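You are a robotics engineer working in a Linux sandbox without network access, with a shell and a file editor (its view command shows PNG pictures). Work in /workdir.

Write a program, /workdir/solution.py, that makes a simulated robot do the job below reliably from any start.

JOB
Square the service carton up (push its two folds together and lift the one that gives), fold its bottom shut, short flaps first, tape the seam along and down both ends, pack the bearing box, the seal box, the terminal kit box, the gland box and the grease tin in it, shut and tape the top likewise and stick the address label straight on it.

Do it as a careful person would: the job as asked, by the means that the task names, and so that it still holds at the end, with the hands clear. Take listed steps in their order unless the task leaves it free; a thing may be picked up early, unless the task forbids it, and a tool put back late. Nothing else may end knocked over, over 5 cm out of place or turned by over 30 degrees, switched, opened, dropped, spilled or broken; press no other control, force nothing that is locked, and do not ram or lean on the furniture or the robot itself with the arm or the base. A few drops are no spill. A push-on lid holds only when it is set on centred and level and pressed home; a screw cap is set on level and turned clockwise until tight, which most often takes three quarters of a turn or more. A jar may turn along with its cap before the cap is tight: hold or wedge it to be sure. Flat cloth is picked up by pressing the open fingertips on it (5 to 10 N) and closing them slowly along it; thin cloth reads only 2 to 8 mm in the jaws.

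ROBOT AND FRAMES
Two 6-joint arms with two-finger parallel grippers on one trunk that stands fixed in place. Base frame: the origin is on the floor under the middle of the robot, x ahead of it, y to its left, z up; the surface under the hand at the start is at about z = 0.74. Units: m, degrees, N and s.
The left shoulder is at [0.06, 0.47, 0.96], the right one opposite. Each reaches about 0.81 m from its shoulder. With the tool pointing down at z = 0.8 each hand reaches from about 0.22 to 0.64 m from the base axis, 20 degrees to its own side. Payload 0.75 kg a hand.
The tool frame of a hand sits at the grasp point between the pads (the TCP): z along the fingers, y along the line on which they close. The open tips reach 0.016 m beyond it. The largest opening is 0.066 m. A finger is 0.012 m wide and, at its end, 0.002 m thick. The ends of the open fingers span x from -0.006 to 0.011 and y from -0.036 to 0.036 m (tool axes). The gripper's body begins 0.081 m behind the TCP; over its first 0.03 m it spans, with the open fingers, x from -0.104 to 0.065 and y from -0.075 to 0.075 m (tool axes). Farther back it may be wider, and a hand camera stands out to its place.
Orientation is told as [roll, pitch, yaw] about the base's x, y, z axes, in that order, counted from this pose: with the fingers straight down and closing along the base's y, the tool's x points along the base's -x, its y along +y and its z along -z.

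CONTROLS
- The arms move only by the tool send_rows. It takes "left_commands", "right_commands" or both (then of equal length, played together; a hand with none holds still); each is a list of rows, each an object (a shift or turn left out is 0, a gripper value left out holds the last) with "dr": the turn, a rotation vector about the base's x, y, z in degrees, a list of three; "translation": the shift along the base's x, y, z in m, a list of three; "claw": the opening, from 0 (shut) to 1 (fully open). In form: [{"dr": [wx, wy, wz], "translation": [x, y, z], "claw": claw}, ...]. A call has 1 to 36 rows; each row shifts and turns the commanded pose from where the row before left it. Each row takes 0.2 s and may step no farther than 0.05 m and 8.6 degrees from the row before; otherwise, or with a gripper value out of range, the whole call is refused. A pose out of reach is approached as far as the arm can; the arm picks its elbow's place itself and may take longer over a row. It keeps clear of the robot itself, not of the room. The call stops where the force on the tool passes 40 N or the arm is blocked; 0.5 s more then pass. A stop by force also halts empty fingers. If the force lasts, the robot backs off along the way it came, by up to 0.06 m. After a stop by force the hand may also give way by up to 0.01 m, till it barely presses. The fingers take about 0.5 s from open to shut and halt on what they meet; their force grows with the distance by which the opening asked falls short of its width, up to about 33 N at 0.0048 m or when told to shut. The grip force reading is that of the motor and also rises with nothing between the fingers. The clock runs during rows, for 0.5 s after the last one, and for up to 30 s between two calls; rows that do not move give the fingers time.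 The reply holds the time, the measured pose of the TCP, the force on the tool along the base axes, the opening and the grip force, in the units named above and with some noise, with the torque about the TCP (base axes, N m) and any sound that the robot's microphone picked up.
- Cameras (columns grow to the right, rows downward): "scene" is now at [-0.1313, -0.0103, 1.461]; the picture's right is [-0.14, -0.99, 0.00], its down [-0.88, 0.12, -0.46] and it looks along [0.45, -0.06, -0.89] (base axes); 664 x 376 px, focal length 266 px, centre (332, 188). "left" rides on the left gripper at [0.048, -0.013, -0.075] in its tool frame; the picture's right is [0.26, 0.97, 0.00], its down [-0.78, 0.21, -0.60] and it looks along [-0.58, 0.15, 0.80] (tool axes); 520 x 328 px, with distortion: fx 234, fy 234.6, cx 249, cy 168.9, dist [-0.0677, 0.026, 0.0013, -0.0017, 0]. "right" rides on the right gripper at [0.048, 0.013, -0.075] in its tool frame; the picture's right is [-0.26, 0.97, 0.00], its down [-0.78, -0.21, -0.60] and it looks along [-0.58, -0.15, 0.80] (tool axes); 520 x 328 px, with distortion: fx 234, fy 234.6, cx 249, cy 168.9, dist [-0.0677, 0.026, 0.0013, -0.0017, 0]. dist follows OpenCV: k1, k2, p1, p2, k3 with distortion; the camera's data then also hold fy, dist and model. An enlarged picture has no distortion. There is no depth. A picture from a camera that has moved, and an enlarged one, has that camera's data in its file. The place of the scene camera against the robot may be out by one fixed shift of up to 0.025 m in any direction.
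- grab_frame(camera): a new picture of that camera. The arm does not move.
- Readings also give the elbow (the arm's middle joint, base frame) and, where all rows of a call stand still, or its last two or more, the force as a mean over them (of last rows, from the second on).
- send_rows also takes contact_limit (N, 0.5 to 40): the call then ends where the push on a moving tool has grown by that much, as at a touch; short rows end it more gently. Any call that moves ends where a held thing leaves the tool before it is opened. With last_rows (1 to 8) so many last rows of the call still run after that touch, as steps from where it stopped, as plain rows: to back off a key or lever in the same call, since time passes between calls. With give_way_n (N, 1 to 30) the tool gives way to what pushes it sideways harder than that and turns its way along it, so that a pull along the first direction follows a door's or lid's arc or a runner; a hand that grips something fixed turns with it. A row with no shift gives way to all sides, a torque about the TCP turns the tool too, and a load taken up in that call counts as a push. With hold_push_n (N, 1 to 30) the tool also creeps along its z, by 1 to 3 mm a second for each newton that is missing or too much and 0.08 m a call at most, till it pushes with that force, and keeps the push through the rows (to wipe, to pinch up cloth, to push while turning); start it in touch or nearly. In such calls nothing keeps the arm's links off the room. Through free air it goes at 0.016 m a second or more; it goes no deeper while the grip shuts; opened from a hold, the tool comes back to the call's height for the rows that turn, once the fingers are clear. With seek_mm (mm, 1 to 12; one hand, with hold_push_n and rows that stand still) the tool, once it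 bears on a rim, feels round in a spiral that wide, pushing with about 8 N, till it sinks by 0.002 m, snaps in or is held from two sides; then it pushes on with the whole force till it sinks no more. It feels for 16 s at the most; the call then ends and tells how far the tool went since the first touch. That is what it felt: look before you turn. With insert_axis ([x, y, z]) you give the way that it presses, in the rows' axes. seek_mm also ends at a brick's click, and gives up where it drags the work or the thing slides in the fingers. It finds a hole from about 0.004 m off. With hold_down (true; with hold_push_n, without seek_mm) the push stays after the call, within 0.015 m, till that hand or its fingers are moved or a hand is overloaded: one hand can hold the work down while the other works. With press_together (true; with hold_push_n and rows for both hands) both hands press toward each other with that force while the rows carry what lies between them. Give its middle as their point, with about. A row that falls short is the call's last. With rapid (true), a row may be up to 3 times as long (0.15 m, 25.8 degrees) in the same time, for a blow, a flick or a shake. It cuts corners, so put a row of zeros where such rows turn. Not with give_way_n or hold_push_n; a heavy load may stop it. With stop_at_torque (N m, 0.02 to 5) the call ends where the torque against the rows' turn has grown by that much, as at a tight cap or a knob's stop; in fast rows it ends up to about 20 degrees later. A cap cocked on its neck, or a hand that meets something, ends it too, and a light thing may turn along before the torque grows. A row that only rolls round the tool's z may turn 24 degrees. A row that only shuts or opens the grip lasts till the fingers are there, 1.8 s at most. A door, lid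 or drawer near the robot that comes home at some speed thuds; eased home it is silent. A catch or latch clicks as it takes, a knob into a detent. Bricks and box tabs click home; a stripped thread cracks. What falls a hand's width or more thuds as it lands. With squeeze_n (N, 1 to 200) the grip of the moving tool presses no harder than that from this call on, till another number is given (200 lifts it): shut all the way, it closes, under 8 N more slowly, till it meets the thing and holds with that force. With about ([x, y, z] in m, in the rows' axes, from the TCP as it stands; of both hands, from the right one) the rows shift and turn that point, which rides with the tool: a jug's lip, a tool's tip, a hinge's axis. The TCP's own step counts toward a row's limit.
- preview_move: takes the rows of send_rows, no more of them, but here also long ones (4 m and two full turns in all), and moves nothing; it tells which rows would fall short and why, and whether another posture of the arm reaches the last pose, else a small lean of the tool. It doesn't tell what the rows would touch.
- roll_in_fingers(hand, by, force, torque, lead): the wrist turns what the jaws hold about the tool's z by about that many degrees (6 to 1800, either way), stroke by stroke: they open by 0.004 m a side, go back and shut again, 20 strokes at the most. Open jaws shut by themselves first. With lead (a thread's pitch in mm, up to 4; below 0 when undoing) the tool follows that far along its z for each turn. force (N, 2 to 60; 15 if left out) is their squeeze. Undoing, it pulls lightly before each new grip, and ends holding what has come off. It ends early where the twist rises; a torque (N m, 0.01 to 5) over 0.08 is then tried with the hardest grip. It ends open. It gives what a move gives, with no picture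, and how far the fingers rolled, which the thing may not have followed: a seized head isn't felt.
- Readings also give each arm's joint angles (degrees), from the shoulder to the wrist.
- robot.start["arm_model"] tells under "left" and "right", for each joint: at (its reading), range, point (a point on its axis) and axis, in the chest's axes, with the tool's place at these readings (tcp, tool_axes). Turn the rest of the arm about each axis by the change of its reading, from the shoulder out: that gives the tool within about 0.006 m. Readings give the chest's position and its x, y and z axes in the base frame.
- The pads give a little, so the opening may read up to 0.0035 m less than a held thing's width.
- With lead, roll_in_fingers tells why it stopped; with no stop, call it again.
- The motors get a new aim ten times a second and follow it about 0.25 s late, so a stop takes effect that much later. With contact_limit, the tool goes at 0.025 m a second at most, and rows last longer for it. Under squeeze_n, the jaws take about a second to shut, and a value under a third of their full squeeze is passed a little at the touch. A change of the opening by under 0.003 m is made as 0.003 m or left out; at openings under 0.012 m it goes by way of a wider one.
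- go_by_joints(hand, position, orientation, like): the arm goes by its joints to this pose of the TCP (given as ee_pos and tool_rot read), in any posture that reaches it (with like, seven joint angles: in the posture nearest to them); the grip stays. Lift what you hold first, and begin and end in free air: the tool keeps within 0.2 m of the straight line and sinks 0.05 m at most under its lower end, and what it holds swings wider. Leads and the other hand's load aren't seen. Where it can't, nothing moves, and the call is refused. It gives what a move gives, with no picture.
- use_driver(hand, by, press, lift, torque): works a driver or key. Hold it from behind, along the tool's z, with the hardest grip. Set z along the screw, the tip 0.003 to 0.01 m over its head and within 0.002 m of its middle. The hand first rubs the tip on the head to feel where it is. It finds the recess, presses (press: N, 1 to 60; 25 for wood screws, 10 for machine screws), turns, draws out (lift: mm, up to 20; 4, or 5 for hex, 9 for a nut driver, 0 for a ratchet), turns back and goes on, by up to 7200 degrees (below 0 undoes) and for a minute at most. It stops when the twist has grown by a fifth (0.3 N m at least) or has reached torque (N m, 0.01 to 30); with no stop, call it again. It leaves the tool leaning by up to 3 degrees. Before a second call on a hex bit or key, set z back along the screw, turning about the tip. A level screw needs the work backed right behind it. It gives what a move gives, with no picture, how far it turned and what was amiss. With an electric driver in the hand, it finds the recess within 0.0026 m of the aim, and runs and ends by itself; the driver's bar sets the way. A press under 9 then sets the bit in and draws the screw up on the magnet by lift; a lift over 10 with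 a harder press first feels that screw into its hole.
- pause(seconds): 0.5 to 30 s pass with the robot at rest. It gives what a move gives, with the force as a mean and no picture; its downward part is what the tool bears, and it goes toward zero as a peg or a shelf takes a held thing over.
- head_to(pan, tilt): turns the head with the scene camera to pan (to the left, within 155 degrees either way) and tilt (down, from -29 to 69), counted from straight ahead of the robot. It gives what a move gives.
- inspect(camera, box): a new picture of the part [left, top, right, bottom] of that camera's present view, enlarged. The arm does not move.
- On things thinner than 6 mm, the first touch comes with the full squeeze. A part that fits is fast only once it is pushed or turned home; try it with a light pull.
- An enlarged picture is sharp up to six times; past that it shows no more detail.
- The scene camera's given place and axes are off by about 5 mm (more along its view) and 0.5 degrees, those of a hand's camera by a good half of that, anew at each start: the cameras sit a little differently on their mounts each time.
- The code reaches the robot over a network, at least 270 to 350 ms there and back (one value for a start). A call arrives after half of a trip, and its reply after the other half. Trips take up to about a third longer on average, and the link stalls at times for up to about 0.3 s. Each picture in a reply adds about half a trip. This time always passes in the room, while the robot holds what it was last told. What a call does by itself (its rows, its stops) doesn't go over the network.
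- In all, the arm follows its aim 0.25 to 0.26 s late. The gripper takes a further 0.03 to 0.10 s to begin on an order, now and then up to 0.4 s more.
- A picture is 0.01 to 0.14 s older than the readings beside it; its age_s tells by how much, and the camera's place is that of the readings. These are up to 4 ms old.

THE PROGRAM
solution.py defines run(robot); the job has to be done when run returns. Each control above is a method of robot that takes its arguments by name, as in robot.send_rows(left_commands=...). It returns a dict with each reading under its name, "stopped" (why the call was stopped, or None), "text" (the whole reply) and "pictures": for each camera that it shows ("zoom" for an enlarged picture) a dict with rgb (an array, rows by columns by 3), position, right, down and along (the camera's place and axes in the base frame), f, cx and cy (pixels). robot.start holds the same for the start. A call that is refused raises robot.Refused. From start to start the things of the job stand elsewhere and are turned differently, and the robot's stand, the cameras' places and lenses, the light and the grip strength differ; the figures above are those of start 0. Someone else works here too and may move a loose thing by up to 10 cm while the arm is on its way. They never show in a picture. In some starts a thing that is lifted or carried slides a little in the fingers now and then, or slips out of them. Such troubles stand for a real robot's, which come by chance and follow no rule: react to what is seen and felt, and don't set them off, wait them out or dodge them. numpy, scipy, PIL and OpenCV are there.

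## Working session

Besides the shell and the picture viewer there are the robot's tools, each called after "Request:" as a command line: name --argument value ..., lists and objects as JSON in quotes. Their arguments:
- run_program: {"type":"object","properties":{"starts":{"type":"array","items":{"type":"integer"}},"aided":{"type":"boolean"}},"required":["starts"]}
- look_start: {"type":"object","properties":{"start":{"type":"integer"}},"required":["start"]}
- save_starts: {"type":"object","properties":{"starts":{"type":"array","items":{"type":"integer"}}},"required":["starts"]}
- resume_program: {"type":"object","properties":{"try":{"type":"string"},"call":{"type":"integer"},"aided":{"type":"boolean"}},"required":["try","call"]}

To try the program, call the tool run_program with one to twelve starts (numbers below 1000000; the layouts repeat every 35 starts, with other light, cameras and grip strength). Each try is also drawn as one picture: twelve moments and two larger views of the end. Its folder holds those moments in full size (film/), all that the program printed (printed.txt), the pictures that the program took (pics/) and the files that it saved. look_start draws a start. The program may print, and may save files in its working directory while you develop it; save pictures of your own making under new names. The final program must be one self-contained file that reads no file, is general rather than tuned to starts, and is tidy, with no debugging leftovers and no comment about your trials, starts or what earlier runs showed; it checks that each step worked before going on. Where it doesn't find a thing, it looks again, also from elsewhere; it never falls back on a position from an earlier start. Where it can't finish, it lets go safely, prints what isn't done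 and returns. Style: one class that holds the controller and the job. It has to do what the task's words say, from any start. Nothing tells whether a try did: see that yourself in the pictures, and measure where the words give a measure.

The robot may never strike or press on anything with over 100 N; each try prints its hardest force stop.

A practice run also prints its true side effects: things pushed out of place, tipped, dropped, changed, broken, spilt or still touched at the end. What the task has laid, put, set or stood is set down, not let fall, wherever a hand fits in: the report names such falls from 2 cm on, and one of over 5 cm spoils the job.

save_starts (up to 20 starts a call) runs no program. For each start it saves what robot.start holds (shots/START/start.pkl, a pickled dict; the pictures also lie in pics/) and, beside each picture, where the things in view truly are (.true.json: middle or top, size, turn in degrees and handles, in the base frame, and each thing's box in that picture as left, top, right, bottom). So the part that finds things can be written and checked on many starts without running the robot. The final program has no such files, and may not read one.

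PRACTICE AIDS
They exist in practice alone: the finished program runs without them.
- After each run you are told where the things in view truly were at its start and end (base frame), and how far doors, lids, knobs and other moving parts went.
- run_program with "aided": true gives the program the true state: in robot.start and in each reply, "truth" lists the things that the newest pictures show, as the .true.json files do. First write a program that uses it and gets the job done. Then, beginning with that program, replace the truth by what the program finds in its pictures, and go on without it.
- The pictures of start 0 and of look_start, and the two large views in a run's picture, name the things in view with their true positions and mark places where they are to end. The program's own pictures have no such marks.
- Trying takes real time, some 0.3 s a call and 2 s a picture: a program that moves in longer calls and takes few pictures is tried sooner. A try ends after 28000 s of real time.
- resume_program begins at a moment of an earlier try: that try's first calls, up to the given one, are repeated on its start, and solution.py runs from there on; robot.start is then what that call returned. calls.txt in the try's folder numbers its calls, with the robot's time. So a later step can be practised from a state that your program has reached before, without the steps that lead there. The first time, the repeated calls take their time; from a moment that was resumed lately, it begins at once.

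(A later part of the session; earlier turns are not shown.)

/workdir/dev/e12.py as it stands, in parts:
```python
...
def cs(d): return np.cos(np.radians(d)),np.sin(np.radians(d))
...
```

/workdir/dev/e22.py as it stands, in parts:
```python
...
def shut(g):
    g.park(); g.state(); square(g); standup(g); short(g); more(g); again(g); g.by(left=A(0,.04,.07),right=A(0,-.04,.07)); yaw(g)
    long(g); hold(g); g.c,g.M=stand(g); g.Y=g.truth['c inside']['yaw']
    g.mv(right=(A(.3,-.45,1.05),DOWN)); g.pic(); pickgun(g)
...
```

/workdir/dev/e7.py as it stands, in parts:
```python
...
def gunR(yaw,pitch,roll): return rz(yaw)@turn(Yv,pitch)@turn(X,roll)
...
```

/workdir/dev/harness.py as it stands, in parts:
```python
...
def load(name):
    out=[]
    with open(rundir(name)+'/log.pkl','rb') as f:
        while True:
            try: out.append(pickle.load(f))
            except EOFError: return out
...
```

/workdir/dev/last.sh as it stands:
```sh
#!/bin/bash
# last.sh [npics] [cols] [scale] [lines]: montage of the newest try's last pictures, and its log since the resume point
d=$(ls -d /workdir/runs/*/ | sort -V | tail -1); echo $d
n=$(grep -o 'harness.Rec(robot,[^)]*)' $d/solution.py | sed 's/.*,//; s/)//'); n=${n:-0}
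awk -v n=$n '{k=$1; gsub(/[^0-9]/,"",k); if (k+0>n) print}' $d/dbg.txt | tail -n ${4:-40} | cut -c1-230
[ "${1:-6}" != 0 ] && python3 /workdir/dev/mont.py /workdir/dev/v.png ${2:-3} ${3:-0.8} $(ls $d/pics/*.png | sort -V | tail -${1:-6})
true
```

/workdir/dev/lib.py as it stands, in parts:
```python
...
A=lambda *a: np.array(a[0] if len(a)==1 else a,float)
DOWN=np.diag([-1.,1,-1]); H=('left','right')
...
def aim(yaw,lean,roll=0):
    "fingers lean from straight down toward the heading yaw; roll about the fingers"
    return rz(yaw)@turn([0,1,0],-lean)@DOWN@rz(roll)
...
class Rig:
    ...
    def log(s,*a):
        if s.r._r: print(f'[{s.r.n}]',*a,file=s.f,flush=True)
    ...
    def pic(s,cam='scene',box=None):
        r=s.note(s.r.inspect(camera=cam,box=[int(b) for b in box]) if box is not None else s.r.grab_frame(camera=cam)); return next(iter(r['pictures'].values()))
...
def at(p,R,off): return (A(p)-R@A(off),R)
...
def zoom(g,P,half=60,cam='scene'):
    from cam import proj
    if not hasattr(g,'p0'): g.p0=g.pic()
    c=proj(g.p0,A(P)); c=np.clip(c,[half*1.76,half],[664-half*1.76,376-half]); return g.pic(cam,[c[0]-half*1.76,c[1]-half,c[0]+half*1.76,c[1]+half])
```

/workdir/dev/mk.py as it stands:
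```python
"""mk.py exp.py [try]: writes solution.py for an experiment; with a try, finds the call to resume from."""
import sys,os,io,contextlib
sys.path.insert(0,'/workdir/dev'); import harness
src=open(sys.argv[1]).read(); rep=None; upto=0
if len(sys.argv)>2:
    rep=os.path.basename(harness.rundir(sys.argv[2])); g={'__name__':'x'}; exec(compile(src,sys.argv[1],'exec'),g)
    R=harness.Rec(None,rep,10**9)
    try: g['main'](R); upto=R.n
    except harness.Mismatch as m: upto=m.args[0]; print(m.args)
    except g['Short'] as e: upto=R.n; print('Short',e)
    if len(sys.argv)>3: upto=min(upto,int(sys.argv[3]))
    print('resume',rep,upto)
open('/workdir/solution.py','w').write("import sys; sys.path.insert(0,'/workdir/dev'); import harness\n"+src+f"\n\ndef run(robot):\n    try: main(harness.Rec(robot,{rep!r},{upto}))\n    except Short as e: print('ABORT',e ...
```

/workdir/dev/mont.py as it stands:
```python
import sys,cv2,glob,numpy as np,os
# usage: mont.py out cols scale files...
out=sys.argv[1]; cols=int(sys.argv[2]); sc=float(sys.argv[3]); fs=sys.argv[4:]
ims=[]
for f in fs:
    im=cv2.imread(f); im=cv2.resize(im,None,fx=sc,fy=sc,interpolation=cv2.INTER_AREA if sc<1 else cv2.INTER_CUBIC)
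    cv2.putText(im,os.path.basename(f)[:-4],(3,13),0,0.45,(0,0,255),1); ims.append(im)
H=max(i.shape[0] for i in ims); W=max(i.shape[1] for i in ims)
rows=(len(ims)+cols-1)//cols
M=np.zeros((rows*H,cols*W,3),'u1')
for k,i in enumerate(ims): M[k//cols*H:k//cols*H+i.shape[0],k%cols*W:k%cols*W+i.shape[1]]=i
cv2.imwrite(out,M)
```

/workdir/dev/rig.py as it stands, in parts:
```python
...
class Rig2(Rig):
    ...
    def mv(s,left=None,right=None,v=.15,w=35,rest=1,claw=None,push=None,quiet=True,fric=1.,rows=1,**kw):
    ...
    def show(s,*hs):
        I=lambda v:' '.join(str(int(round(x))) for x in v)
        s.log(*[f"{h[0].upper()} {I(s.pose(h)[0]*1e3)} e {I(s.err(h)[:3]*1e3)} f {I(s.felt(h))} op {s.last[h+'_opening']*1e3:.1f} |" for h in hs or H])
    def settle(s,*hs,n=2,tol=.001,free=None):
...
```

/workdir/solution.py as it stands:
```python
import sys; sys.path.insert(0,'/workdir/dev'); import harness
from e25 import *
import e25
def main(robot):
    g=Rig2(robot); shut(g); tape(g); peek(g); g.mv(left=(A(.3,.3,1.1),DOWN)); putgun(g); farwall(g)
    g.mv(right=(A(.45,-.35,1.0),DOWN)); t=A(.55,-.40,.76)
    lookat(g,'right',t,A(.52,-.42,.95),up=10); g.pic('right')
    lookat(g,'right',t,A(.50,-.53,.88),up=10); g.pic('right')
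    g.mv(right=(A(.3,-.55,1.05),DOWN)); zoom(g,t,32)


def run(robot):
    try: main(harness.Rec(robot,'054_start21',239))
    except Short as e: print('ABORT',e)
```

```bash
cd /workdir; for f in e10 e12 e14 e15 e17 e22 e20 e7 e23 e25; do echo "#### $f"; cat dev/$f.py; done; cat dev/cam.py
```

```text
#### e10
from rig import *
def square(g,over=125):
    c,Y,u,w=cframe(g); P=lambda a,b,z:c+a*u+b*w+z*Z
    RL=aim(Y,30,0); RR=aim(Y+180,20,90); op=.04
    low=A(0,-np.sign(RR[2,1])*op/2,.016); T=tip
    g.mv(left=T(P(-.133,0,.12),RL),right=at(P(.304,0,.12),RR,low),claw={'left':.3,'right':op/.066})
    g.mv(left=T(P(-.133,0,.010),RL),right=at(P(.304,0,.008),RR,low),v=.08)
    t0=g.down(*H); g.mv(push={'left':-Z*5})
    fold=lambda t:.17*(u*np.cos(np.radians(t))+Z*np.sin(np.radians(t)))
    def look(): g.show('right'); zoom(g,P(.05,0,.05),70); g.state()
    def step(t,f,shift=0,lean=30,lift=0,ld=8,dz=0,down=0,left=True):
        d=-unit(u*.24+fold(t)); kw={}
        if left: kw=dict(left=T(l0+u*shift+Z*lift,aim(Y,lean,0)))
        g.mv(right=(p0+fold(t)-fold(2)+u*shift-Z*dz,None),push={'left':(u*f*(-d@u)-Z*ld)*left,'right':d*f-Z*down},rows=4,v=.05,**kw)
    for hover in (.009,.0105,.0075):
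        g.mv(right=(t0['right'][0]+Z*hover,RR)); g.settle('right')
        for k in range(12):
            g.by(right=-u*.004,v=.03); g.settle('right',n=1,free=u)
            if g.err('right')[:3]@u>.006: break
        g.log('hover',g.pose('right')[0][2]-t0['right'][0][2])
        for h in H: g.aim[h]=g.pose(h)
        p0=g.aim['right'][0]; l0=g.aim['left'][0]+RL[:,2]*.016
        g.mv(push={'left':u*16-Z*8,'right':-u*16},rows=4,fric=0)
        span=lambda:np.linalg.norm(g.pose('right')[0]-g.pose('left')[0]); s0=span()
        step(6,18); step(13,15); g.log('span',span()-s0); step(20,11); g.log('span',span()-s0); look()
        if g.truth['c left wall']['now']>10: break
        step(2,8); g.mv(push={'left':-Z*5,'right':Z*0}); g.mv(right=(t0['right'][0]+Z*.02,RR))
    else: return
    step(30,7); step(42,5); step(55,4,lean=32); look()
    step(60,4,lean=34,lift=.005,ld=0); step(68,3,.035,40,.007,0); step(77,3,.07,47,.009,0); step(86,3,.10,52,.010,0); look()
    step(88,2,.10,52,.010,0,dz=.002,down=7)
    ld=lambda o:A(0,-low[1]/op*o,.016)
    q=g.aim['right'][0]+RR@ld(op); R2=aim(Y+180,6,90)
    g.mv(right=at(q+u*.004,R2,ld(.066)),claw={'right':1},push={'right':-u*2-Z*8},rows=3); look()
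    g.mv(left=[T(l0+u*.07+Z*.03,aim(Y,50,0)),T(l0-u*.06+Z*.1,aim(Y,50,0))],push={'left':Z*0})
    p0=g.aim['right'][0]-fold(90)
    for t,f,dn in ((100,1.5,7),(110,1,5),(120,0,4),(130,0,4),(137,0,5)): g.mv(right=(p0+fold(t),None),push={'right':-u*f-Z*dn},rows=3,v=.05)
    look()
    g.mv(right=[(p0+fold(t),None) for t in (127,117,107,97)],push={'right':Z*0},v=.06); g.by(right=u*.02+Z*.03); g.by(right=u*.06+Z*.04); look()
def main(robot):
    g=Rig2(robot); g.park(); g.state(); square(g)
#### e12
from rig import *
from e10 import square
SG={'left':-1,'right':1}
def look(g,P,half=70,hs=H): g.show(*hs); zoom(g,P,half); g.state()
def cs(d): return np.cos(np.radians(d)),np.sin(np.radians(d))
def flaphand(h,c,M,th,beta,lean=62,depth=.027,up=.04):
    u,w,z=M.T; s=SG[h]; ct,st=cs(th); e=u*ct+z*st; m=u*st-z*ct; cb,sb=cs(beta); f=-w*cb+s*m*sb; cl,sl=cs(lean)
    return tip(c+s*.122*u-.047*w+f*(.086-depth)+e*up,frame(-f*sl-e*cl,x=-e))
def standup(g,xt=.40,yt=-.05,beta=30):
    t=g.truth['c']; M=rz(t['yaw']); u,w,_=M.T; th=g.truth['c right wall']['now']
    c=A(t['centre'])+Z*.087+u*.085*cs(th)[0]
    G={h:flaphand(h,c,M,th,0) for h in H}; back=lambda P,d,z=0:(P[0]-P[1][:,2]*d+Z*z,P[1])
    g.mv(left=(g.aim['left'][0]+Z*.12,None))
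    g.mv(**{h:[(A(.3,-SG[h]*.25,1.03),aim(SG[h]*20,35,0)),back(G[h],.07,.0)] for h in H},claw=.8); g.settle(*H)
    g.mv(**G,v=.06); g.settle(*H); look(g,c)
    g.mv(**G,claw=0,rest=4); look(g,c)
    T=A(xt,yt,0)-c*A(1,1,0)
    def pose(h,f,up):
        cf,sf=cs(f); return flaphand(h,c+Z*(.089*cf+.137*sf-.089+up)+T*min(1,f/35),rz((-90-t['yaw'])*f/90)@turn(-u,f)@M,90,beta*np.clip((f-30)/45,0,1))
    for h in H: g.wt[h]=.6
    g.mv(**{h:pose(h,0,.04) for h in H},v=.08); look(g,c)
    g.mv(**{h:[pose(h,f,.03) for f in (15,30,45)] for h in H},w=30); look(g,c)
    g.mv(**{h:[pose(h,f,u_) for f,u_ in ((60,.03),(75,.025),(90,.02))] for h in H},w=30); look(g,c)
    for h in H: g.wt[h]=0
    g.mv(**{h:pose(h,90,-.003) for h in H},v=.04); look(g,c)
def main(robot):
    g=Rig2(robot); g.park(); g.state(); square(g); standup(g)
#### e14
from rig import *
from e12 import *
def stand(g):
    "centre of the rim (inner), long axis u (to the right), w"
    t=g.truth['c inside']; M=rz(t['yaw']); return A(t['top'][0],t['top'][1],.924),M
def short(g):
    g.down(*H,step=.004,lag=.003); g.mv(left=g.aim['left'],right=g.aim['right'],claw=.5,rest=3)
    g.mv(**{h:(g.aim[h][0]-g.aim[h][1][:,2]*.05,None) for h in H}); look(g,A(.4,-.05,.9),90)
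    c,M=stand(g); u,w,_=M.T; Y=g.truth['c inside']['yaw']; g.log(c,Y)
    R={'left':aim(Y,20,0),'right':aim(Y+180,20,0)}
    def P(h,a,r=.055,off=.008):
        s=SG[h]; ca,sa=cs(a); return tip(c+s*.12*u+r*(-s*sa*u+ca*Z)+off*(s*ca*u+sa*Z),R[h])
    g.mv(**{h:[(P(h,-45)[0]+Z*.08,R[h]),P(h,-45,.06)] for h in H},claw=1); g.settle(*H); look(g,c,90)
    for a in (-20,0,20,40,65,90):
        g.mv(**{h:P(h,a,.06) for h in H},v=.04); look(g,c,90)
def main(robot):
    g=Rig2(robot); g.park(); g.state(); square(g); standup(g); short(g)
#### e15
from rig import *
from e12 import *
from e14 import stand, short
def more(g):
    c,M=stand(g); u,w,_=M.T; Y=g.truth['c inside']['yaw']; g.log(c,Y)
    def P(h,a,r=.055,off=.006,lean=20):
        s=SG[h]; ca,sa=cs(a); return tip(c+s*.12*u+r*(-s*sa*u+ca*Z)+off*(s*ca*u+sa*Z),aim(Y+90+90*s,lean,0))
    def F(h,a,f): s=SG[h]; ca,sa=cs(a); return -f*(s*ca*u+sa*Z)
    for a,f in ((90,4),(105,4),(120,4),(135,4),(145,4)):
        g.mv(**{h:P(h,a,.055,lean=20) for h in H},push={h:F(h,a,f) for h in H},v=.04,rows=3); look(g,c,90)
    g.mv(**{h:[P(h,a,.055) for a in (120,90,70,50,30)] for h in H},push={h:Z*0 for h in H},v=.08); look(g,c,90)
    g.by(left=Z*.05-u*.04,right=Z*.05+u*.04); look(g,c,90)
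    g.note(g.r.pause(seconds=5)); look(g,c,90)
def main(robot):
    g=Rig2(robot); g.park(); g.state(); square(g); standup(g); short(g); more(g)
#### e17
from rig import *
from e12 import *
from e14 import stand, short
from e15 import more
def again(g):
    c,M=stand(g); u,w,_=M.T; Y=g.truth['c inside']['yaw']; g.log(c,Y)
    def P(h,a,r=.055,off=.006,lean=20):
        s=SG[h]; ca,sa=cs(a); return tip(c+s*.12*u+r*(-s*sa*u+ca*Z)+off*(s*ca*u+sa*Z),aim(Y+90+90*s,lean,0))
    def F(h,a,f): s=SG[h]; ca,sa=cs(a); return -f*(s*ca*u+sa*Z)
    def st(): g.show(); g.pic(); g.log([g.truth[f'c {n} bottom flap']['now'] for n in H],g.truth['c']['centre'],g.truth['c left wall']['now'])
    for f,t in ((4,10),(10,1),(18,1)):
        g.mv(**{h:[P(h,a) for a in (60,90,115,130,145)] for h in H},push={h:F(h,140,4) for h in H},v=.08)
        g.mv(push={h:F(h,145,f) for h in H},rows=4); g.note(g.r.pause(seconds=t)); st()
        g.mv(push={h:F(h,145,2) for h in H},rows=3)
        g.mv(**{h:[P(h,a,.055) for a in (120,90,70,50)] for h in H},push={h:Z*0 for h in H},v=.08); st()
def main(robot):
    g=Rig2(robot); g.park(); g.state(); square(g); standup(g); short(g); more(g); again(g)
#### e22
from rig import *
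from e12 import *
from e14 import stand, short
from e15 import more
from e17 import again
from e7 import pickgun,gunR,hand,ROLLER
def yaw(g,T=A(.385,-.075,.924),YT=-25):
    c,M=stand(g); Y=g.truth['c inside']['yaw']
    def P(f,up=0): y=Y+(YT-Y)*f; return tip(c+(T-c)*f+rz(y)@A(0,-.087,.089-.03+up),aim(y,0,0))
    g.mv(left=(A(.3,.3,1.1),DOWN),right=(g.aim['right'][0]+Z*.04,None))
    g.mv(right=[(A(.32,-.15,1.06),aim(0,0,0)),P(0,.05)],claw=.7); g.settle('right'); g.mv(right=P(0),v=.06); g.mv(right=P(0),claw=0,rest=4)
    g.mv(right=[P(f,.005) for f in np.linspace(0,1,7)]+[P(1)],w=25); g.mv(right=P(1),claw=.6,rest=3); g.mv(right=P(1,.05)); look(g,c,90)
def long(g):
    c,M=stand(g); u,w,_=M.T; Y=g.truth['c inside']['yaw']; g.log(c,Y); c=c+Z*.003
    def P(h,a,r=.066,off=.004,lean=55):
        s=-SG[h]; ca,sa=cs(a); return tip(c+s*.087*w+r*(-s*sa*w+ca*Z)+off*(s*ca*w+sa*Z),aim(Y-90*s,lean if h=='left' else 45,0))
    def F(h,a,f): s=-SG[h]; ca,sa=cs(a); return -f*(s*ca*w+sa*Z)
    L,R=H; B=lambda o:P(R,0,.025,o)
    g.mv(left=[P(L,0,.09,.06),P(L,-20)],right=[P(R,0,.11,.06),B(.025)],claw=1); g.settle(*H)
    g.mv(left=P(L,0),right=B(.003),v=.05)
    for a,f in ((15,6),(30,6),(50,5),(70,4),(86,4)):
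        g.mv(left=P(L,a),push={L:F(L,a,f),R:F(R,0,f*cs(a)[0])},v=.04,rows=3)
    look(g,c,90)
    g.mv(left=[P(L,70),P(L,40),P(L,0,.04,.02),P(L,0,-.012,.02)],right=[P(R,0,.025,.015),P(R,0,off=.012)],push={L:Z*0,R:Z*0})
    g.mv(left=P(L,0,-.012,.003),right=P(R,0),v=.05)
    for a,f in ((15,6),(30,6),(50,5),(70,4),(86,4)):
        g.mv(right=P(R,a),push={R:F(R,a,f),L:F(L,0,f*cs(a)[0])},v=.04,rows=3)
    look(g,c,90)
    g.mv(left=[P(L,0,-.012,.03),P(L,0,.1,.04)],right=[P(R,70),P(R,40),P(R,0,.1,.04)],push={L:Z*0,R:Z*0},v=.1); look(g,c,90)
from e20 import hold
def shut(g):
    g.park(); g.state(); square(g); standup(g); short(g); more(g); again(g); g.by(left=A(0,.04,.07),right=A(0,-.04,.07)); yaw(g)
    long(g); hold(g); g.c,g.M=stand(g); g.Y=g.truth['c inside']['yaw']
    g.mv(right=(A(.3,-.45,1.05),DOWN)); g.pic(); pickgun(g)
def tape(g):
    c,M,Y=g.c,g.M,g.Y; u,w,_=M.T; c=c+Z*.005
    P=lambda a,z,p=88:hand(gunR(Y,p,90),ROLLER,c+u*a+Z*z)
    def see(): g.show(); g.pic('left'); zoom(g,c+u*.1,60); g.state(); tstate(g,'red tape gun')
    g.mv(right=[(P(.165,-.055)[0]-w*.15,P(0,0)[1]),P(.165,-.055)]); g.settle('right'); see()
    g.down('right',d=-u,step=.004,lag=.005); g.mv(push={'right':-u*5},rows=3,rest=3); see()
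    g.by(right=Z*.03,v=.03); see()
    g.by(right=Z*.025,v=.03); see()
    g.mv(right=[P(.132,.008),P(.124,.014),P(.10,.012)],push={'right':-Z*5},v=.03); see()
    g.by(right=-u*.04,v=.03); see()
def main(robot):
    g=Rig2(robot); shut(g); tape(g)
#### e20
from rig import *
from e12 import *
from e14 import stand
from e18 import upto
from e19 import long
def hold(g,at_=-.03,lean=40):
    c,M=stand(g); u,w,_=M.T; Y=g.truth['c inside']['yaw']; c=c+Z*.003; R=aim(Y,lean,0)
    def P(h,a,r=.06,off=.008):
        s=-SG[h]; ca,sa=cs(a); p=c+s*.087*w+r*(-s*sa*w+ca*Z)+off*(s*ca*w+sa*Z)
        return tip(p+u*.07,aim(Y+90,45,0)) if h=='right' else tip(p+u*at_-w*.033,R)
    g.mv(left=[(P('left',0)[0]+Z*.03,aim(Y-30,lean,0)),P('left',45,off=.04)],right=[P('right',0,.1,.03),P('right',45,off=.02)],claw={'left':1,'right':.4}); g.settle(*H)
    g.mv(right=[P('right',a) for a in (45,60,75,90)],push={'right':-Z*6},v=.05); look(g,c,90)
    g.mv(left=[P('left',a) for a in (45,60,75,90)],push={'left':-Z*10},v=.05); look(g,c,90)
    g.mv(right=[P('right',90,off=.03),P('right',0,.1,.06)],push={'right':Z*0}); look(g,c,90)
def main(robot):
    g=Rig2(robot); upto(g); long(g); hold(g)
#### e7
from rig import *
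X=A(1,0,0); Yv=A(0,1,0)
GRIP=A(-.043,-.017,-.001); Q=A(.15,-.058,-.029); ROLLER=A(.142,-.051,0)
def gunR(yaw,pitch,roll): return rz(yaw)@turn(Yv,pitch)@turn(X,roll)
def hand(G,pt,at): return (A(at)+G@(GRIP-pt),G@DOWN)
def pickgun(g):
    t=g.truth['red tape gun']; y=t['yaw']; G=rz(y); c=A(t['centre']); p,R=hand(G,0*X,c)
    g.mv(right=(p+Z*.08,R),claw=.75); g.mv(right=(p+Z*.035,R)); g.settle('right'); g.mv(right=(p,R),v=.05); g.settle('right'); g.grip('right',0); g.show('right')
    q=c+G@Q
    for s0,s1 in ((0,.4),(.4,.8)):
        g.wt['right']=2
        g.mv(right=[hand(gunR(y-20*s,45*s,90*s),Q,q) for s in np.linspace(s0,s1,6)[1:]],w=25); g.show('right'); zoom(g,q,50); tstate(g,'red tape gun')
    g.wt['right']=4; g.load['right']=A(-.06,.02,0)
    g.mv(right=hand(gunR(y-20,45,90),Q,q+Z*.06),w=25); g.show('right'); zoom(g,q,50); tstate(g,'red tape gun'); g.log('want',g.pose('right')[0]-g.pose('right')[1]@DOWN@GRIP)
def main(robot):
    g=Rig2(robot); g.park(); g.state(); c,Y,u,w=cframe(g)
    pickgun(g); g.pic('right')
    G=gunR(0,45,90); a=A(.53,-.13,.766); t=-X
    g.mv(left=tip(A(.44,.1,.85),aim(-60,25,0)),right=hand(G,ROLLER,a+Z*.06),claw={'left':0})
    g.mv(left=tip(A(.44,.1,.742),aim(-60,25,0)),right=hand(G,ROLLER,a+Z*.015),v=.05); g.show(); tstate(g,'red tape gun')
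    for k in range(4):
        g.by(right=-Z*.008,v=.03); g.show('right')
    zoom(g,a,40); g.pic('right'); tstate(g,'red tape gun')
    for k in range(3):
        g.by(right=t*.04,v=.04); g.show('right')
    zoom(g,a+t*.06,40); g.pic('right'); tstate(g,'red tape gun')
    g.by(right=Z*.04,v=.04); g.show('right'); zoom(g,a+t*.06,40); g.pic('right'); tstate(g,'red tape gun')
    lookat(g,'left',A(.47,-.13,.78),A(.45,.02,.86)); g.pic('left')
    g.by(right=Z*.04,v=.04); g.show('right'); g.pic('left')
    g.mv(right=hand(gunR(0,80,90),ROLLER,a+t*.12+Z*.06),w=20); g.show('right'); g.pic('left')
#### e23
from rig import *
from e12 import *
from e22 import shut
from e7 import pickgun,gunR,hand,ROLLER
def roller(g):
    t=g.truth['red tape gun']; C=A(t['centre']); d=A(t['handles'][0])-C; u,w,_=g.M.T
    p=np.degrees(np.arctan2(d[2],-d@u))+10.3; r=C+gunR(g.Y,p,90)@ROLLER-g.c-Z*.005
    g.log('roller uwz',(r@g.M*1e3).round(),'pitch',round(p),'side',round(d@w*1e3))
def tape(g):
    c,M,Y=g.c,g.M,g.Y; u,w,_=M.T; c=c+Z*.005
    P=lambda a,z,p=88:hand(gunR(Y,p,90),ROLLER,c+u*a+Z*z)
    def see(): g.show(); g.pic('left'); zoom(g,c+u*.1,60); roller(g)
    g.mv(right=[(P(.165,-.055)[0]-w*.15,P(0,0)[1]),P(.165,-.055)]); g.settle('right'); see()
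    g.down('right',d=-u,step=.004,lag=.005); g.mv(push={'right':-u*5},rows=3,rest=3); see()
    def see(): g.show('right'); zoom(g,c+u*.1,40); roller(g)
    g.mv(push={'right':-u*9},rows=3,rest=3); see()
    for k in range(3): g.by(right=Z*.02,v=.03); see()
    g.mv(right=[P(.138,.022),P(.124,.030),P(.10,.026)],push={'right':-Z*5},v=.03); see()
    g.by(right=-u*.04,v=.03); see(); g.pic('left')
def main(robot):
    g=Rig2(robot); shut(g); tape(g)
#### e25
from rig import *
from e12 import *
from e22 import shut
from e23 import tape,roller
from e24 import peek
from e7 import *
def putgun(g,c=A(.464,-.386,.769),y=10):
    G=rz(y); q=c+G@Q
    g.mv(right=[hand(gunR(y-20,45,90),Q,q+Z*.12),hand(gunR(y-20,45,90),Q,q+Z*.02)],w=25); g.wt['right']=2; g.load['right']=A(0,0,0)
    g.mv(right=[hand(gunR(y-20*s,45*s,90*s),Q,q+Z*.012*s) for s in np.linspace(1,0,11)],w=25); g.wt['right']=0
    g.mv(right=g.aim['right'],claw=.75,rest=3); g.by(right=Z*.1); g.pic(); tstate(g,'red tape gun')
def farwall(g):
    c,M=g.c,g.M; u,w,_=M.T
    g.mv(right=(A(.45,-.35,1.0),aim(60,20,0))); lookat(g,'right',c+u*.124-Z*.03,A(.56,-.28,.99),up=5); g.pic('right')
def main(robot):
    g=Rig2(robot); shut(g); tape(g); peek(g); g.mv(left=(A(.3,.3,1.1),DOWN)); putgun(g); farwall(g)
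import numpy as np,cv2,json
def loadpic(f):
    p={k:(np.array(v) if isinstance(v,list) else v) for k,v in json.load(open(f[:-4]+'.json')).items()}; p['rgb']=cv2.imread(f)[:,:,::-1].copy(); return p
def proj(p,P):
    P=np.asarray(P,float)-p['position']; d=P@p['along']; x=P@p['right']/d; y=P@p['down']/d
    if p.get('dist') is not None:
        k1,k2,p1,p2,k3=p['dist']; r=x*x+y*y; g=1+k1*r+k2*r*r+k3*r**3
        x,y=x*g+2*p1*x*y+p2*(r+2*x*x),y*g+p1*(r+2*y*y)+2*p2*x*y
    return np.stack([p['cx']+p['f']*x,p['cy']+p.get('fy',p['f'])*y],-1)
def ray(p,uv):
    K=np.array([[p['f'],0,p['cx']],[0,p.get('fy',p['f']),p['cy']],[0,0,1.]])
    x=cv2.undistortPoints(np.array(uv,float).reshape(-1,1,2),K,np.array(p['dist'],float) if p.get('dist') is not None else None).reshape(-1,2)
    return (x[:,:1]*p['right']+x[:,1:]*p['down']+p['along']).squeeze()
def onz(p,uv,z):
    d=ray(p,uv); return p['position']+d*((z-p['position'][2])/d[...,2])[...,None]
def top(p,c,yaw,z,sx,sy,res,grid=0.02):
    u=np.arange(-sx,sx,res); v=np.arange(sy,-sy,-res); U,V=np.meshgrid(u,v); a=np.radians(yaw)
    P=np.stack([c[0]+U*np.cos(a)-V*np.sin(a),c[1]+U*np.sin(a)+V*np.cos(a),np.full_like(U,z)],-1)
    m=proj(p,P).astype('f4'); im=cv2.remap(p['rgb'],m[...,0],m[...,1],cv2.INTER_CUBIC)[:,:,::-1].copy()
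    if grid:
        o=im.copy()
        for g in np.arange(-20,21)*grid:
            x=int(round((g+sx)/res)); y=int(round((sy-g)/res))
            cv2.line(o,(x,0),(x,im.shape[0]),(255,255,0),1); cv2.line(o,(0,y),(im.shape[1],y),(255,255,0),1)
            cv2.putText(im,'%d'%round(g*1e3),(x,10),0,.35,(0,0,255)); cv2.putText(im,'%d'%round(g*1e3),(0,y),0,.35,(0,0,255))
        im=cv2.addWeighted(im,.8,o,.2,0)
    return im
```

View /workdir/start0/pics/000_scene.png

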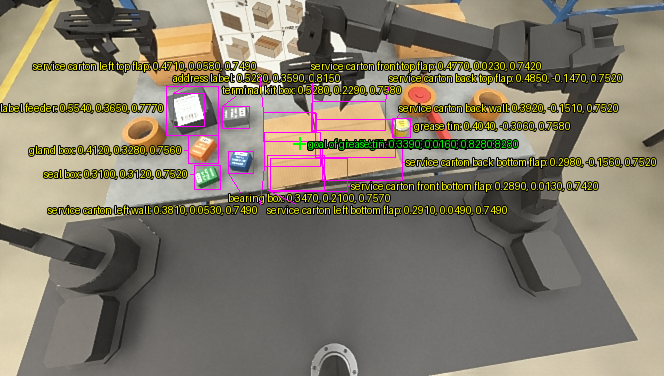

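```bash
cd /workdir; cat > dev/e27.py <<'E'
from rig import *
from e12 import *
from e22 import shut
from e7 import pickgun,gunR,hand,ROLLER
def troller(g):
    t=g.truth['red tape gun']; C=A(t['centre']); d=A(t['handles'][0])-C; u,w,_=g.M.T
    p=np.degrees(np.arctan2(d[2],-d@u))+10.3; return C+gunR(g.Y,p,90)@ROLLER,p,d@w
def roller(g):
    r,p,s=troller(g); t=g.truth['c inside']; c=A(t['top'][0],t['top'][1],.929)
    g.log('roller uwz',((r-c)@g.M*1e3).round(),'pitch',round(p),'side',round(s*1e3),'c',((c-g.c)@g.M*1e3).round()[:2],t['yaw'],'op',g.last['right_opening'])
class Gun:
    def __init__(s,g):
        s.g=g; s.off=DOWN@(ROLLER-A(-.043,-.017,-.001)); s.dp=0; s.c=g.c+Z*.005
    def P(s,a,z,p,b=0):
        u,w,_=s.g.M.T; return at(s.c+u*a+Z*z+w*b,gunR(s.g.Y,p-s.dp,90)@DOWN,s.off)
    def calib(s,pc):
        g=s.g; r,p,_=troller(g); pp,R=g.aim['right']; s.off=R.T@(r-pp); s.dp+=p-pc; g.log('off',s.off,s.dp)
    def go(s,way,fu=0,fz=0,**kw):
        u=s.g.M[:,0]; P=[s.P(*x) for x in way]; F=u*fu+Z*fz
        return s.g.mv(right=P,push={'right':np.r_[F,np.cross(P[-1][1]@s.off,F)]},**kw)
def tape(g,p0=115,f=5):
    G=Gun(g); u,w,_=g.M.T; c=G.c
    def see(left=False):
        g.show('right'); zoom(g,c+u*.1,50); roller(g)
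        if left: g.pic('left')
    G.go([(.17,-.04,p0,-.15),(.17,-.04,p0)]); g.settle('right'); see(); G.calib(p0)
    G.go([(.15,-.06,p0)]); G.go([(.136,-.06,p0)],v=.03); see()
    G.go([(.136,-.06,p0)],-f,rows=3,rest=3); see()
    for z in (-.045,-.03,-.015,-.002): G.go([(.136,z,p0)],-f,v=.03); see()
    for a in (30,60,90):
        ca,sa=cs(a); G.go([(.124+.012*ca,.012*sa,p0-a/6)],-f*ca,-f*sa,rows=3); see()
    G.go([(.08,.012,90)],0,-f,v=.03); see(True)
    return G
def main(robot):
    g=Rig2(robot); shut(g); tape(g)
E
python3 dev/mk.py dev/e27.py 051
```

```text
(188, 'send_rows', 'send_rows')
resume 051_start21 188
```

Request:
resume_program --try "051_start21" --call 188 --aided true

```text
start 21: the program ran to its end; ended at 370 s after 26 calls; force stops 0; side effects: sp carton back bottom is still touched; sp carton front bottom is still touched; sp gun is still touched; picture: runs/056_start21/film.png
truly, at the start (base frame, m): service carton middle [0.44, 0.035, 0.742], turned -90.0 degrees; bearing box middle [0.418, 0.226, 0.757], turned -71.0 degrees; service carton inside top [0.395, 0.035, 0.828], turned -90.0 degrees; seal box middle [0.474, 0.336, 0.752], turned 170.0 degrees; terminal kit box middle [0.316, 0.41, 0.758], turned 76.0 degrees; gland box middle [0.322, 0.205, 0.756], turned 61.0 degrees; grease tin middle [0.32, -0.32, 0.758], turned -90.0 degrees; address label middle [0.59, 0.28, 0.815], turned -90.0 degrees; service carton front bottom flap middle [0.346, 0.035, 0.742], turned to 0.0 degrees (shut 90.0, open 0.0); service carton left bottom flap middle [0.35, 0.07, 0.749], turned to 0.0 degrees (shut 90.0, open 0.0); service carton back bottom flap middle [0.346, -0.135, 0.752], turned to 0.0 degrees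 (shut 90.0, open 0.0); service carton left wall middle [0.44, 0.07, 0.749], turned to 2.0 degrees (shut 90.0, open 0.0); service carton back wall middle [0.44, -0.135, 0.752], turned to 178.0 degrees (shut 90.0, open 0.0); label feeder middle [0.616, 0.28, 0.777], turned -90.0 degrees; service carton left top flap middle [0.53, 0.07, 0.749], turned to 0.0 degrees (shut 90.0, open 0.0); service carton front top flap middle [0.534, 0.035, 0.742], turned to 0.0 degrees (shut 90.0, open 0.0)
truly, at the end (base frame, m): service carton middle [0.356, -0.133, 0.876], turned -26.0 degrees; bearing box middle [0.415, 0.231, 0.757], turned -72.0 degrees; service carton inside top [0.394, -0.055, 0.921], turned -26.0 degrees; seal box middle [0.474, 0.336, 0.752], turned 170.0 degrees; terminal kit box middle [0.316, 0.41, 0.758], turned 76.0 degrees; gland box middle [0.322, 0.207, 0.756], turned 63.0 degrees; grease tin middle [0.32, -0.32, 0.758], turned -90.0 degrees; address label middle [0.59, 0.28, 0.815], turned -90.0 degrees; service carton left bottom flap middle [0.326, -0.023, 0.921], turned to 92.7 degrees (shut 90.0, open 0.0); service carton back bottom flap middle [0.419, -0.019, 0.927], turned to 90.3 degrees (shut 90.0, open 0.0); red tape gun middle [0.51, -0.112, 1.083], turned -113.0 degrees; service carton front bottom flap middle [0.375, -0.094, 0.927], turned to 90.3 degrees (shut 90.0, open 0.0); service carton back wall middle [0.438, 0.02, 0.876], turned to 92.3 degrees (shut 90.0, open 0.0); service carton left wall middle [0.288, -0.003, 0.876], turned to 87.7 degrees (shut 90.0, open 0.0); service carton right bottom flap middle [0.468, -0.09, 0.921], turned to 92.3 degrees (shut 90.0, open 0.0); service carton right wall middle [0.507, -0.11,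 0.876], turned to 87.7 degrees (shut 90.0, open 0.0)
truly, parts that move: service carton front bottom flap turns from 90 (shut) to 0 (open) degrees: 0 at the start, -1.6 to 90.3 on the way, 90.3 at the end; service carton left bottom flap turns from 90 (shut) to 0 (open) degrees: 0 at the start, 0 to 92.7 on the way, 92.7 at the end; service carton back bottom flap turns from 90 (shut) to 0 (open) degrees: 0 at the start, -1.5 to 90.3 on the way, 90.3 at the end; service carton left wall turns from 90 (shut) to 0 (open) degrees: 2 at the start, 2 to 90.3 on the way, 87.7 at the end; service carton back wall turns from 90 (shut) to 0 (open) degrees: 178 at the start, 89.7 to 178 on the way, 92.3 at the end; service carton left top flap turns from 90 (shut) to 0 (open) degrees: 0 at the start, 0 to 0 on the way, 0 at the end; service carton front top flap turns from 90 (shut) to 0 (open) degrees: 0 at the start, -4.8 to 1.9 on the way, -4.4 at the end; service carton right bottom flap turns from 90 (shut) to 0 (open) degrees: 92.5 at the start, 92.3 to 92.5 on the way, 92.3 at the end
```

```bash
cd /workdir; dev/last.sh 12 4 0.55 60
```

```text
/workdir/runs/056_start21/
[191] R 646 -174 1037 e -1 0 -6 f 2 1 1 op 21.8 |
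[192] roller uwz [160.   4. -54.] pitch 115 side 5 c [-0. -2.] -26.0 op 0.0218
[192] off [-0.202  -0.0372  0.0004] -0.4865908616504413
[194] R 627 -168 1031 e 1 -2 -5 f 3 2 0 op 21.8 |
[195] roller uwz [139.   1. -61.] pitch 115 side 4 c [-0. -2.] -26.0 op 0.0218
[196] R 623 -166 1032 e -3 0 -4 f 2 6 0 op 21.8 |
[197] roller uwz [138.   2. -62.] pitch 113 side 4 c [-1. -3.] -26.0 op 0.0218
[198] R 622 -163 1043 e -5 3 -7 f 3 6 1 op 21.8 |
[199] roller uwz [140.   4. -52.] pitch 112 side 4 c [-1. -3.] -26.0 op 0.0218
[200] R 622 -162 1058 e -4 4 -7 f 2 5 1 op 21.8 |
[201] roller uwz [141.   4. -37.] pitch 112 side 5 c [-1. -3.] -26.0 op 0.0218
[202] R 623 -161 1073 e -4 4 -8 f 1 4 1 op 21.8 |
[203] roller uwz [140.   5. -23.] pitch 113 side 4 c [-1. -3.] -26.0 op 0.0218
[204] R 622 -161 1086 e -4 5 -7 f 2 5 1 op 21.8 |
[205] roller uwz [140.   5.  -9.] pitch 112 side 5 c [-1. -3.] -26.0 op 0.0218
[206] R 610 -156 1100 e -2 2 -11 f 1 5 0 op 21.8 |
[207] roller uwz [138.   4.  -2.] pitch 108 side 5 c [-1. -3.] -26.0 op 0.0218
[208] R 595 -149 1108 e 2 1 -16 f 1 3 -1 op 21.8 |
[209] roller uwz [140.   4.  -2.] pitch 102 side 5 c [-1. -3.] -26.0 op 0.0218
[210] R 578 -144 1114 e 4 -4 -19 f 2 2 0 op 21.8 |
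[211] roller uwz [138.  -1.  -2.] pitch 97 side 6 c [-1. -3.] -26.0 op 0.0218
[212] R 505 -106 1132 e 3 -1 -10 f -1 0 -3 op 21.8 |
[213] roller uwz [81.  0. 10.] pitch 89 side 8 c [-1. -3.] -26.0 op 0.0218
```

View /workdir/dev/v.png

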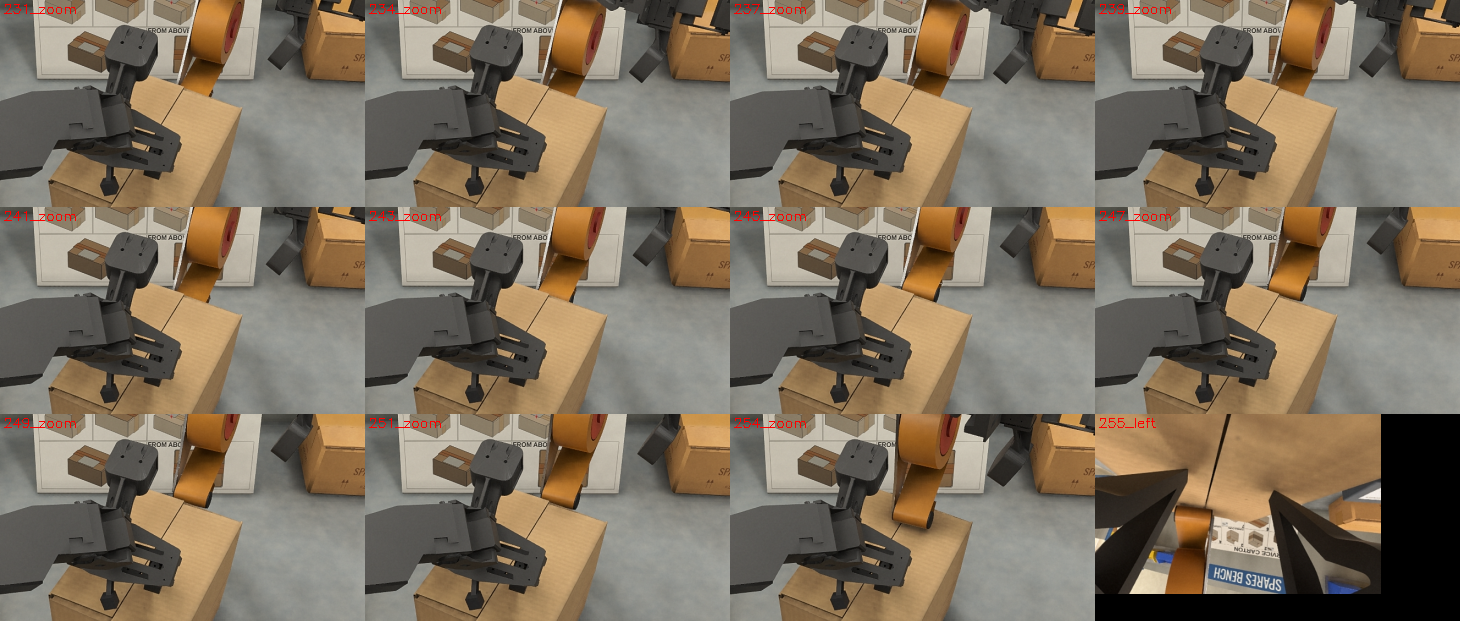

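```bash
cd /workdir; d=runs/056_start21; python3 dev/mont.py dev/v.png 2 1.1 $d/pics/254_zoom.png $d/pics/255_left.png $(ls runs/053_start21/pics/*left.png | tail -3 | head -2); grep -h -B1 -A1 heard runs/052_start21/dbg.txt runs/053_start21/dbg.txt | cut -c1-200 | head -50; python3 - <<'E'
import sys; sys.path.insert(0,'dev'); import harness
L=harness.load('056')
for t in L[-1][2]['truth']:
    if 'gun' in t['name'] or 'tape' in t['name']: print(t)
print(L[-3][2]['text'])
E
```

```text
[205] roller uwz [139.   9. -65.] pitch 82 side 1
[206] ['heard: rip']
[206] R 539 -115 1079 e -14 14 -1 f 2 7 0 op 21.8 |
--
[211] roller uwz [139.  10.  -6.] pitch 81 side 2
[212] ['heard: snap, rip']
[212] R 514 -109 1134 e 3 -1 -7 f -1 -1 -3 op 21.8 |
[213] roller uwz [96.  0. 11.] pitch 87 side 5
[214] ['heard: rip']
[214] R 478 -90 1134 e 3 0 -7 f -4 -3 -4 op 21.8 |
--
[205] roller uwz [139.   9. -65.] pitch 82 side 1
[206] ['heard: rip']
[206] R 539 -115 1079 e -14 14 -1 f 2 7 0 op 21.8 |
--
[211] roller uwz [139.  10.  -6.] pitch 81 side 2
[212] ['heard: snap, rip']
[212] R 514 -109 1134 e 3 -1 -7 f -1 -1 -3 op 21.8 |
[213] roller uwz [96.  0. 11.] pitch 87 side 5
[214] ['heard: rip']
[214] R 478 -90 1134 e 3 0 -7 f -4 -3 -4 op 21.8 |
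--
[220] bb 90 bt 2 c [ 356 -133  876] -26 90 fb 90 ft -4 lb 93 lt 0 lw 88 rb 92 rt -0 rw 88
[221] ['heard: snap']
[221] R 411 -225 1176 e 2 0 0 f -2 -2 -2 op 21.8 |
{'name': 'red tape gun', 'centre': [0.51, -0.112, 1.082], 'size': [0.307, 0.125, 0.058], 'yaw': -113.0, 'tilt': 85, 'foot_top_z': [0.927, 1.238], 'handles': [[0.498, -0.097, 1.176]]}
t: 368.7
left_ee_pos: [0.3583, -0.0397, 0.9501]
left_tool_rot: [-0.8, -40.6, -24.3]
left_ft_force: [1.7, 1.5, 18.9]
left_moment: [-0.29, 0.08, 0.16]
left_opening: 0.0654
left_gripper_force: 0.0
left_joint angles: [68.2, 30.1, 0.0, 77.0, -37.0, 47.2, 63.0]
left_elbow: [0.1352, 0.2831, 1.1899]
right_ee_pos: [0.5055, -0.1065, 1.1322]
right_tool_rot: [-50.8, 88.4, -167.1]
right_ft_force: [10.4, 4.2, -1.7]
right_moment: [0.12, 0.06, 0.28]
right_opening: 0.0218
right_gripper_force: 33.3
right_joint angles: [27.3, 12.0, 0.0, 98.5, 114.1, 40.5, 60.0]
right_elbow: [0.1671, -0.414, 1.2409]
right joints allow a turn about the tool's z of: [110.0, -230.0]
chest position: [-0.0001, -0.0, 0.96]
chest axes: [[1.0, 0.0, 0.0002], [0.0, 1.0, 0.0], [-0.0002, 0.0, 1.0]]
head pan, tilt: [-0.1, 54.9]
```

View /workdir/dev/v.png

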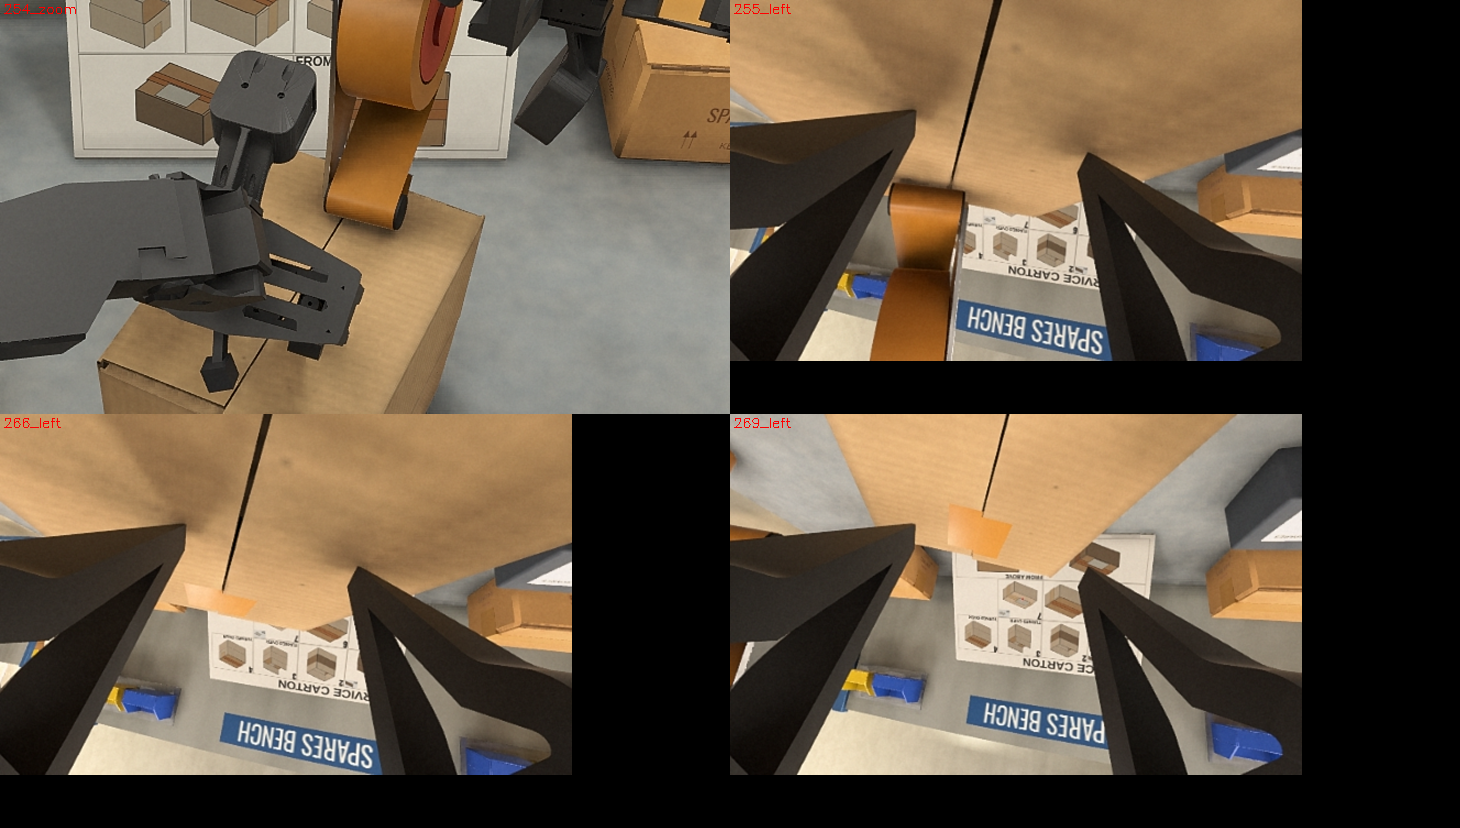

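```bash
cd /workdir; ls runs/056_start21 runs/056_start21/pics | head -30; ls shots | head -30; ls shots/21 shots/21/pics; cat runs/056_start21/pics/255_left.json; echo; head -c 1500 shots/21/pics/*left.true.json; python3 -c "
import cv2; print(cv2.__version__, hasattr(cv2,'SIFT_create'))"
```

```text
runs/056_start21:
calls.txt
dbg.txt
film
film.png
log.pkl
pics
printed.txt
solution.py

runs/056_start21/pics:
227_zoom.json
227_zoom.png
231_zoom.json
231_zoom.png
234_zoom.json
234_zoom.png
237_zoom.json
237_zoom.png
239_zoom.json
239_zoom.png
241_zoom.json
241_zoom.png
243_zoom.json
243_zoom.png
245_zoom.json
245_zoom.png
247_zoom.json
247_zoom.png
249_zoom.json
0
1
10
11
12
13
14
15
16
17
18
19
2
20
21
22
23
24
3
4
5
6
7
8
9
shots/21:
pics
start.pkl

shots/21/pics:
000_left.json
000_left.png
000_left.true.json
000_right.json
000_right.png
000_right.true.json
000_scene.json
000_scene.png
000_scene.true.json
{"position": [0.2761, -0.0159, 0.9749], "right": [0.2281, 0.9574, -0.1773], "down": [0.2722, 0.1121, 0.9557], "along": [0.9348, -0.2662, -0.235], "f": 234.0, "cx": 249.0, "cy": 168.9, "fy": 234.6, "dist": [-0.0677, 0.026, 0.0013, -0.0017, 0], "model": "radial", "age_s": 0.045}
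{"time_s": 0.0, "things": [{"name": "service carton", "centre": [0.44, 0.035, 0.742], "size": [0.24, 0.101, 0.004], "yaw": -90.0, "tilt": 0, "foot_top_z": [0.74, 0.743], "box": [46, 2, 177, 104]}, {"name": "bearing box", "centre": [0.418, 0.226, 0.757], "size": [0.052, 0.052, 0.034], "yaw": -71.0, "tilt": 0, "foot_top_z": [0.74, 0.774], "box": [195, 47, 238, 91]}, {"name": "service carton inside", "top": [0.395, 0.035, 0.828], "size": [0.228, 0.158], "yaw": -90.0}, {"name": "seal box", "centre": [0.474, 0.336, 0.752], "size": [0.045, 0.06, 0.024], "yaw": 170.0, "tilt": 0, "foot_top_z": [0.74, 0.764], "box": [255, 96, 300, 138]}, {"name": "terminal kit box", "centre": [0.316, 0.41, 0.758], "size": [0.05, 0.078, 0.036], "yaw": 76.0, "tilt": 0, "foot_top_z": [0.74, 0.776], "box": [325, -6, 400, 65]}, {"name": "gland box", "centre": [0.322, 0.205, 0.756], "size": [0.048, 0.07, 0.032], "yaw": 61.0, "tilt": 0, "foot_top_z": [0.74, 0.772], "box": [181, -6, 238, 26]}, {"name": "grease tin", "centre": [0.32, -0.32, 0.758], "size": [0.051, 0.051, 0.037], "yaw": -90.0, "tilt": 0, "foot_top_z": [0.74, 0.777]}, {"name": "address label", "centre": [0.59, 0.28, 0.815], "size": [0.076, 0.114, 0.0], "yaw": -90.0, "tilt": 0, "foot_top_z": [0.814, 0.816], "box": [203, 154, 260, 216]}, {"name": "service carton front bottom flap", "centre": [0.346, 0.035, 0.742], "handles": [[0.311, 0.074, 0.742]], "moves": "turns", "axis": [0.0, 1.0, 0.0], "pivot": [0.389, 0.035, 0.742], "now": 0.0, "shut_open":4.12.0 True
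```

```bash
cd /workdir; python3 dev/mont.py dev/v.png 3 0.95 shots/{21,3,12}/pics/000_scene.png shots/{21,3,12}/pics/000_left.png shots/{21,3,12}/pics/000_right.png; cat dev/mont.py
```

```text
import sys,cv2,glob,numpy as np,os
# usage: mont.py out cols scale files...
out=sys.argv[1]; cols=int(sys.argv[2]); sc=float(sys.argv[3]); fs=sys.argv[4:]
ims=[]
for f in fs:
    im=cv2.imread(f); im=cv2.resize(im,None,fx=sc,fy=sc,interpolation=cv2.INTER_AREA if sc<1 else cv2.INTER_CUBIC)
    cv2.putText(im,os.path.basename(f)[:-4],(3,13),0,0.45,(0,0,255),1); ims.append(im)
H=max(i.shape[0] for i in ims); W=max(i.shape[1] for i in ims)
rows=(len(ims)+cols-1)//cols
M=np.zeros((rows*H,cols*W,3),'u1')
for k,i in enumerate(ims): M[k//cols*H:k//cols*H+i.shape[0],k%cols*W:k%cols*W+i.shape[1]]=i
cv2.imwrite(out,M)
```

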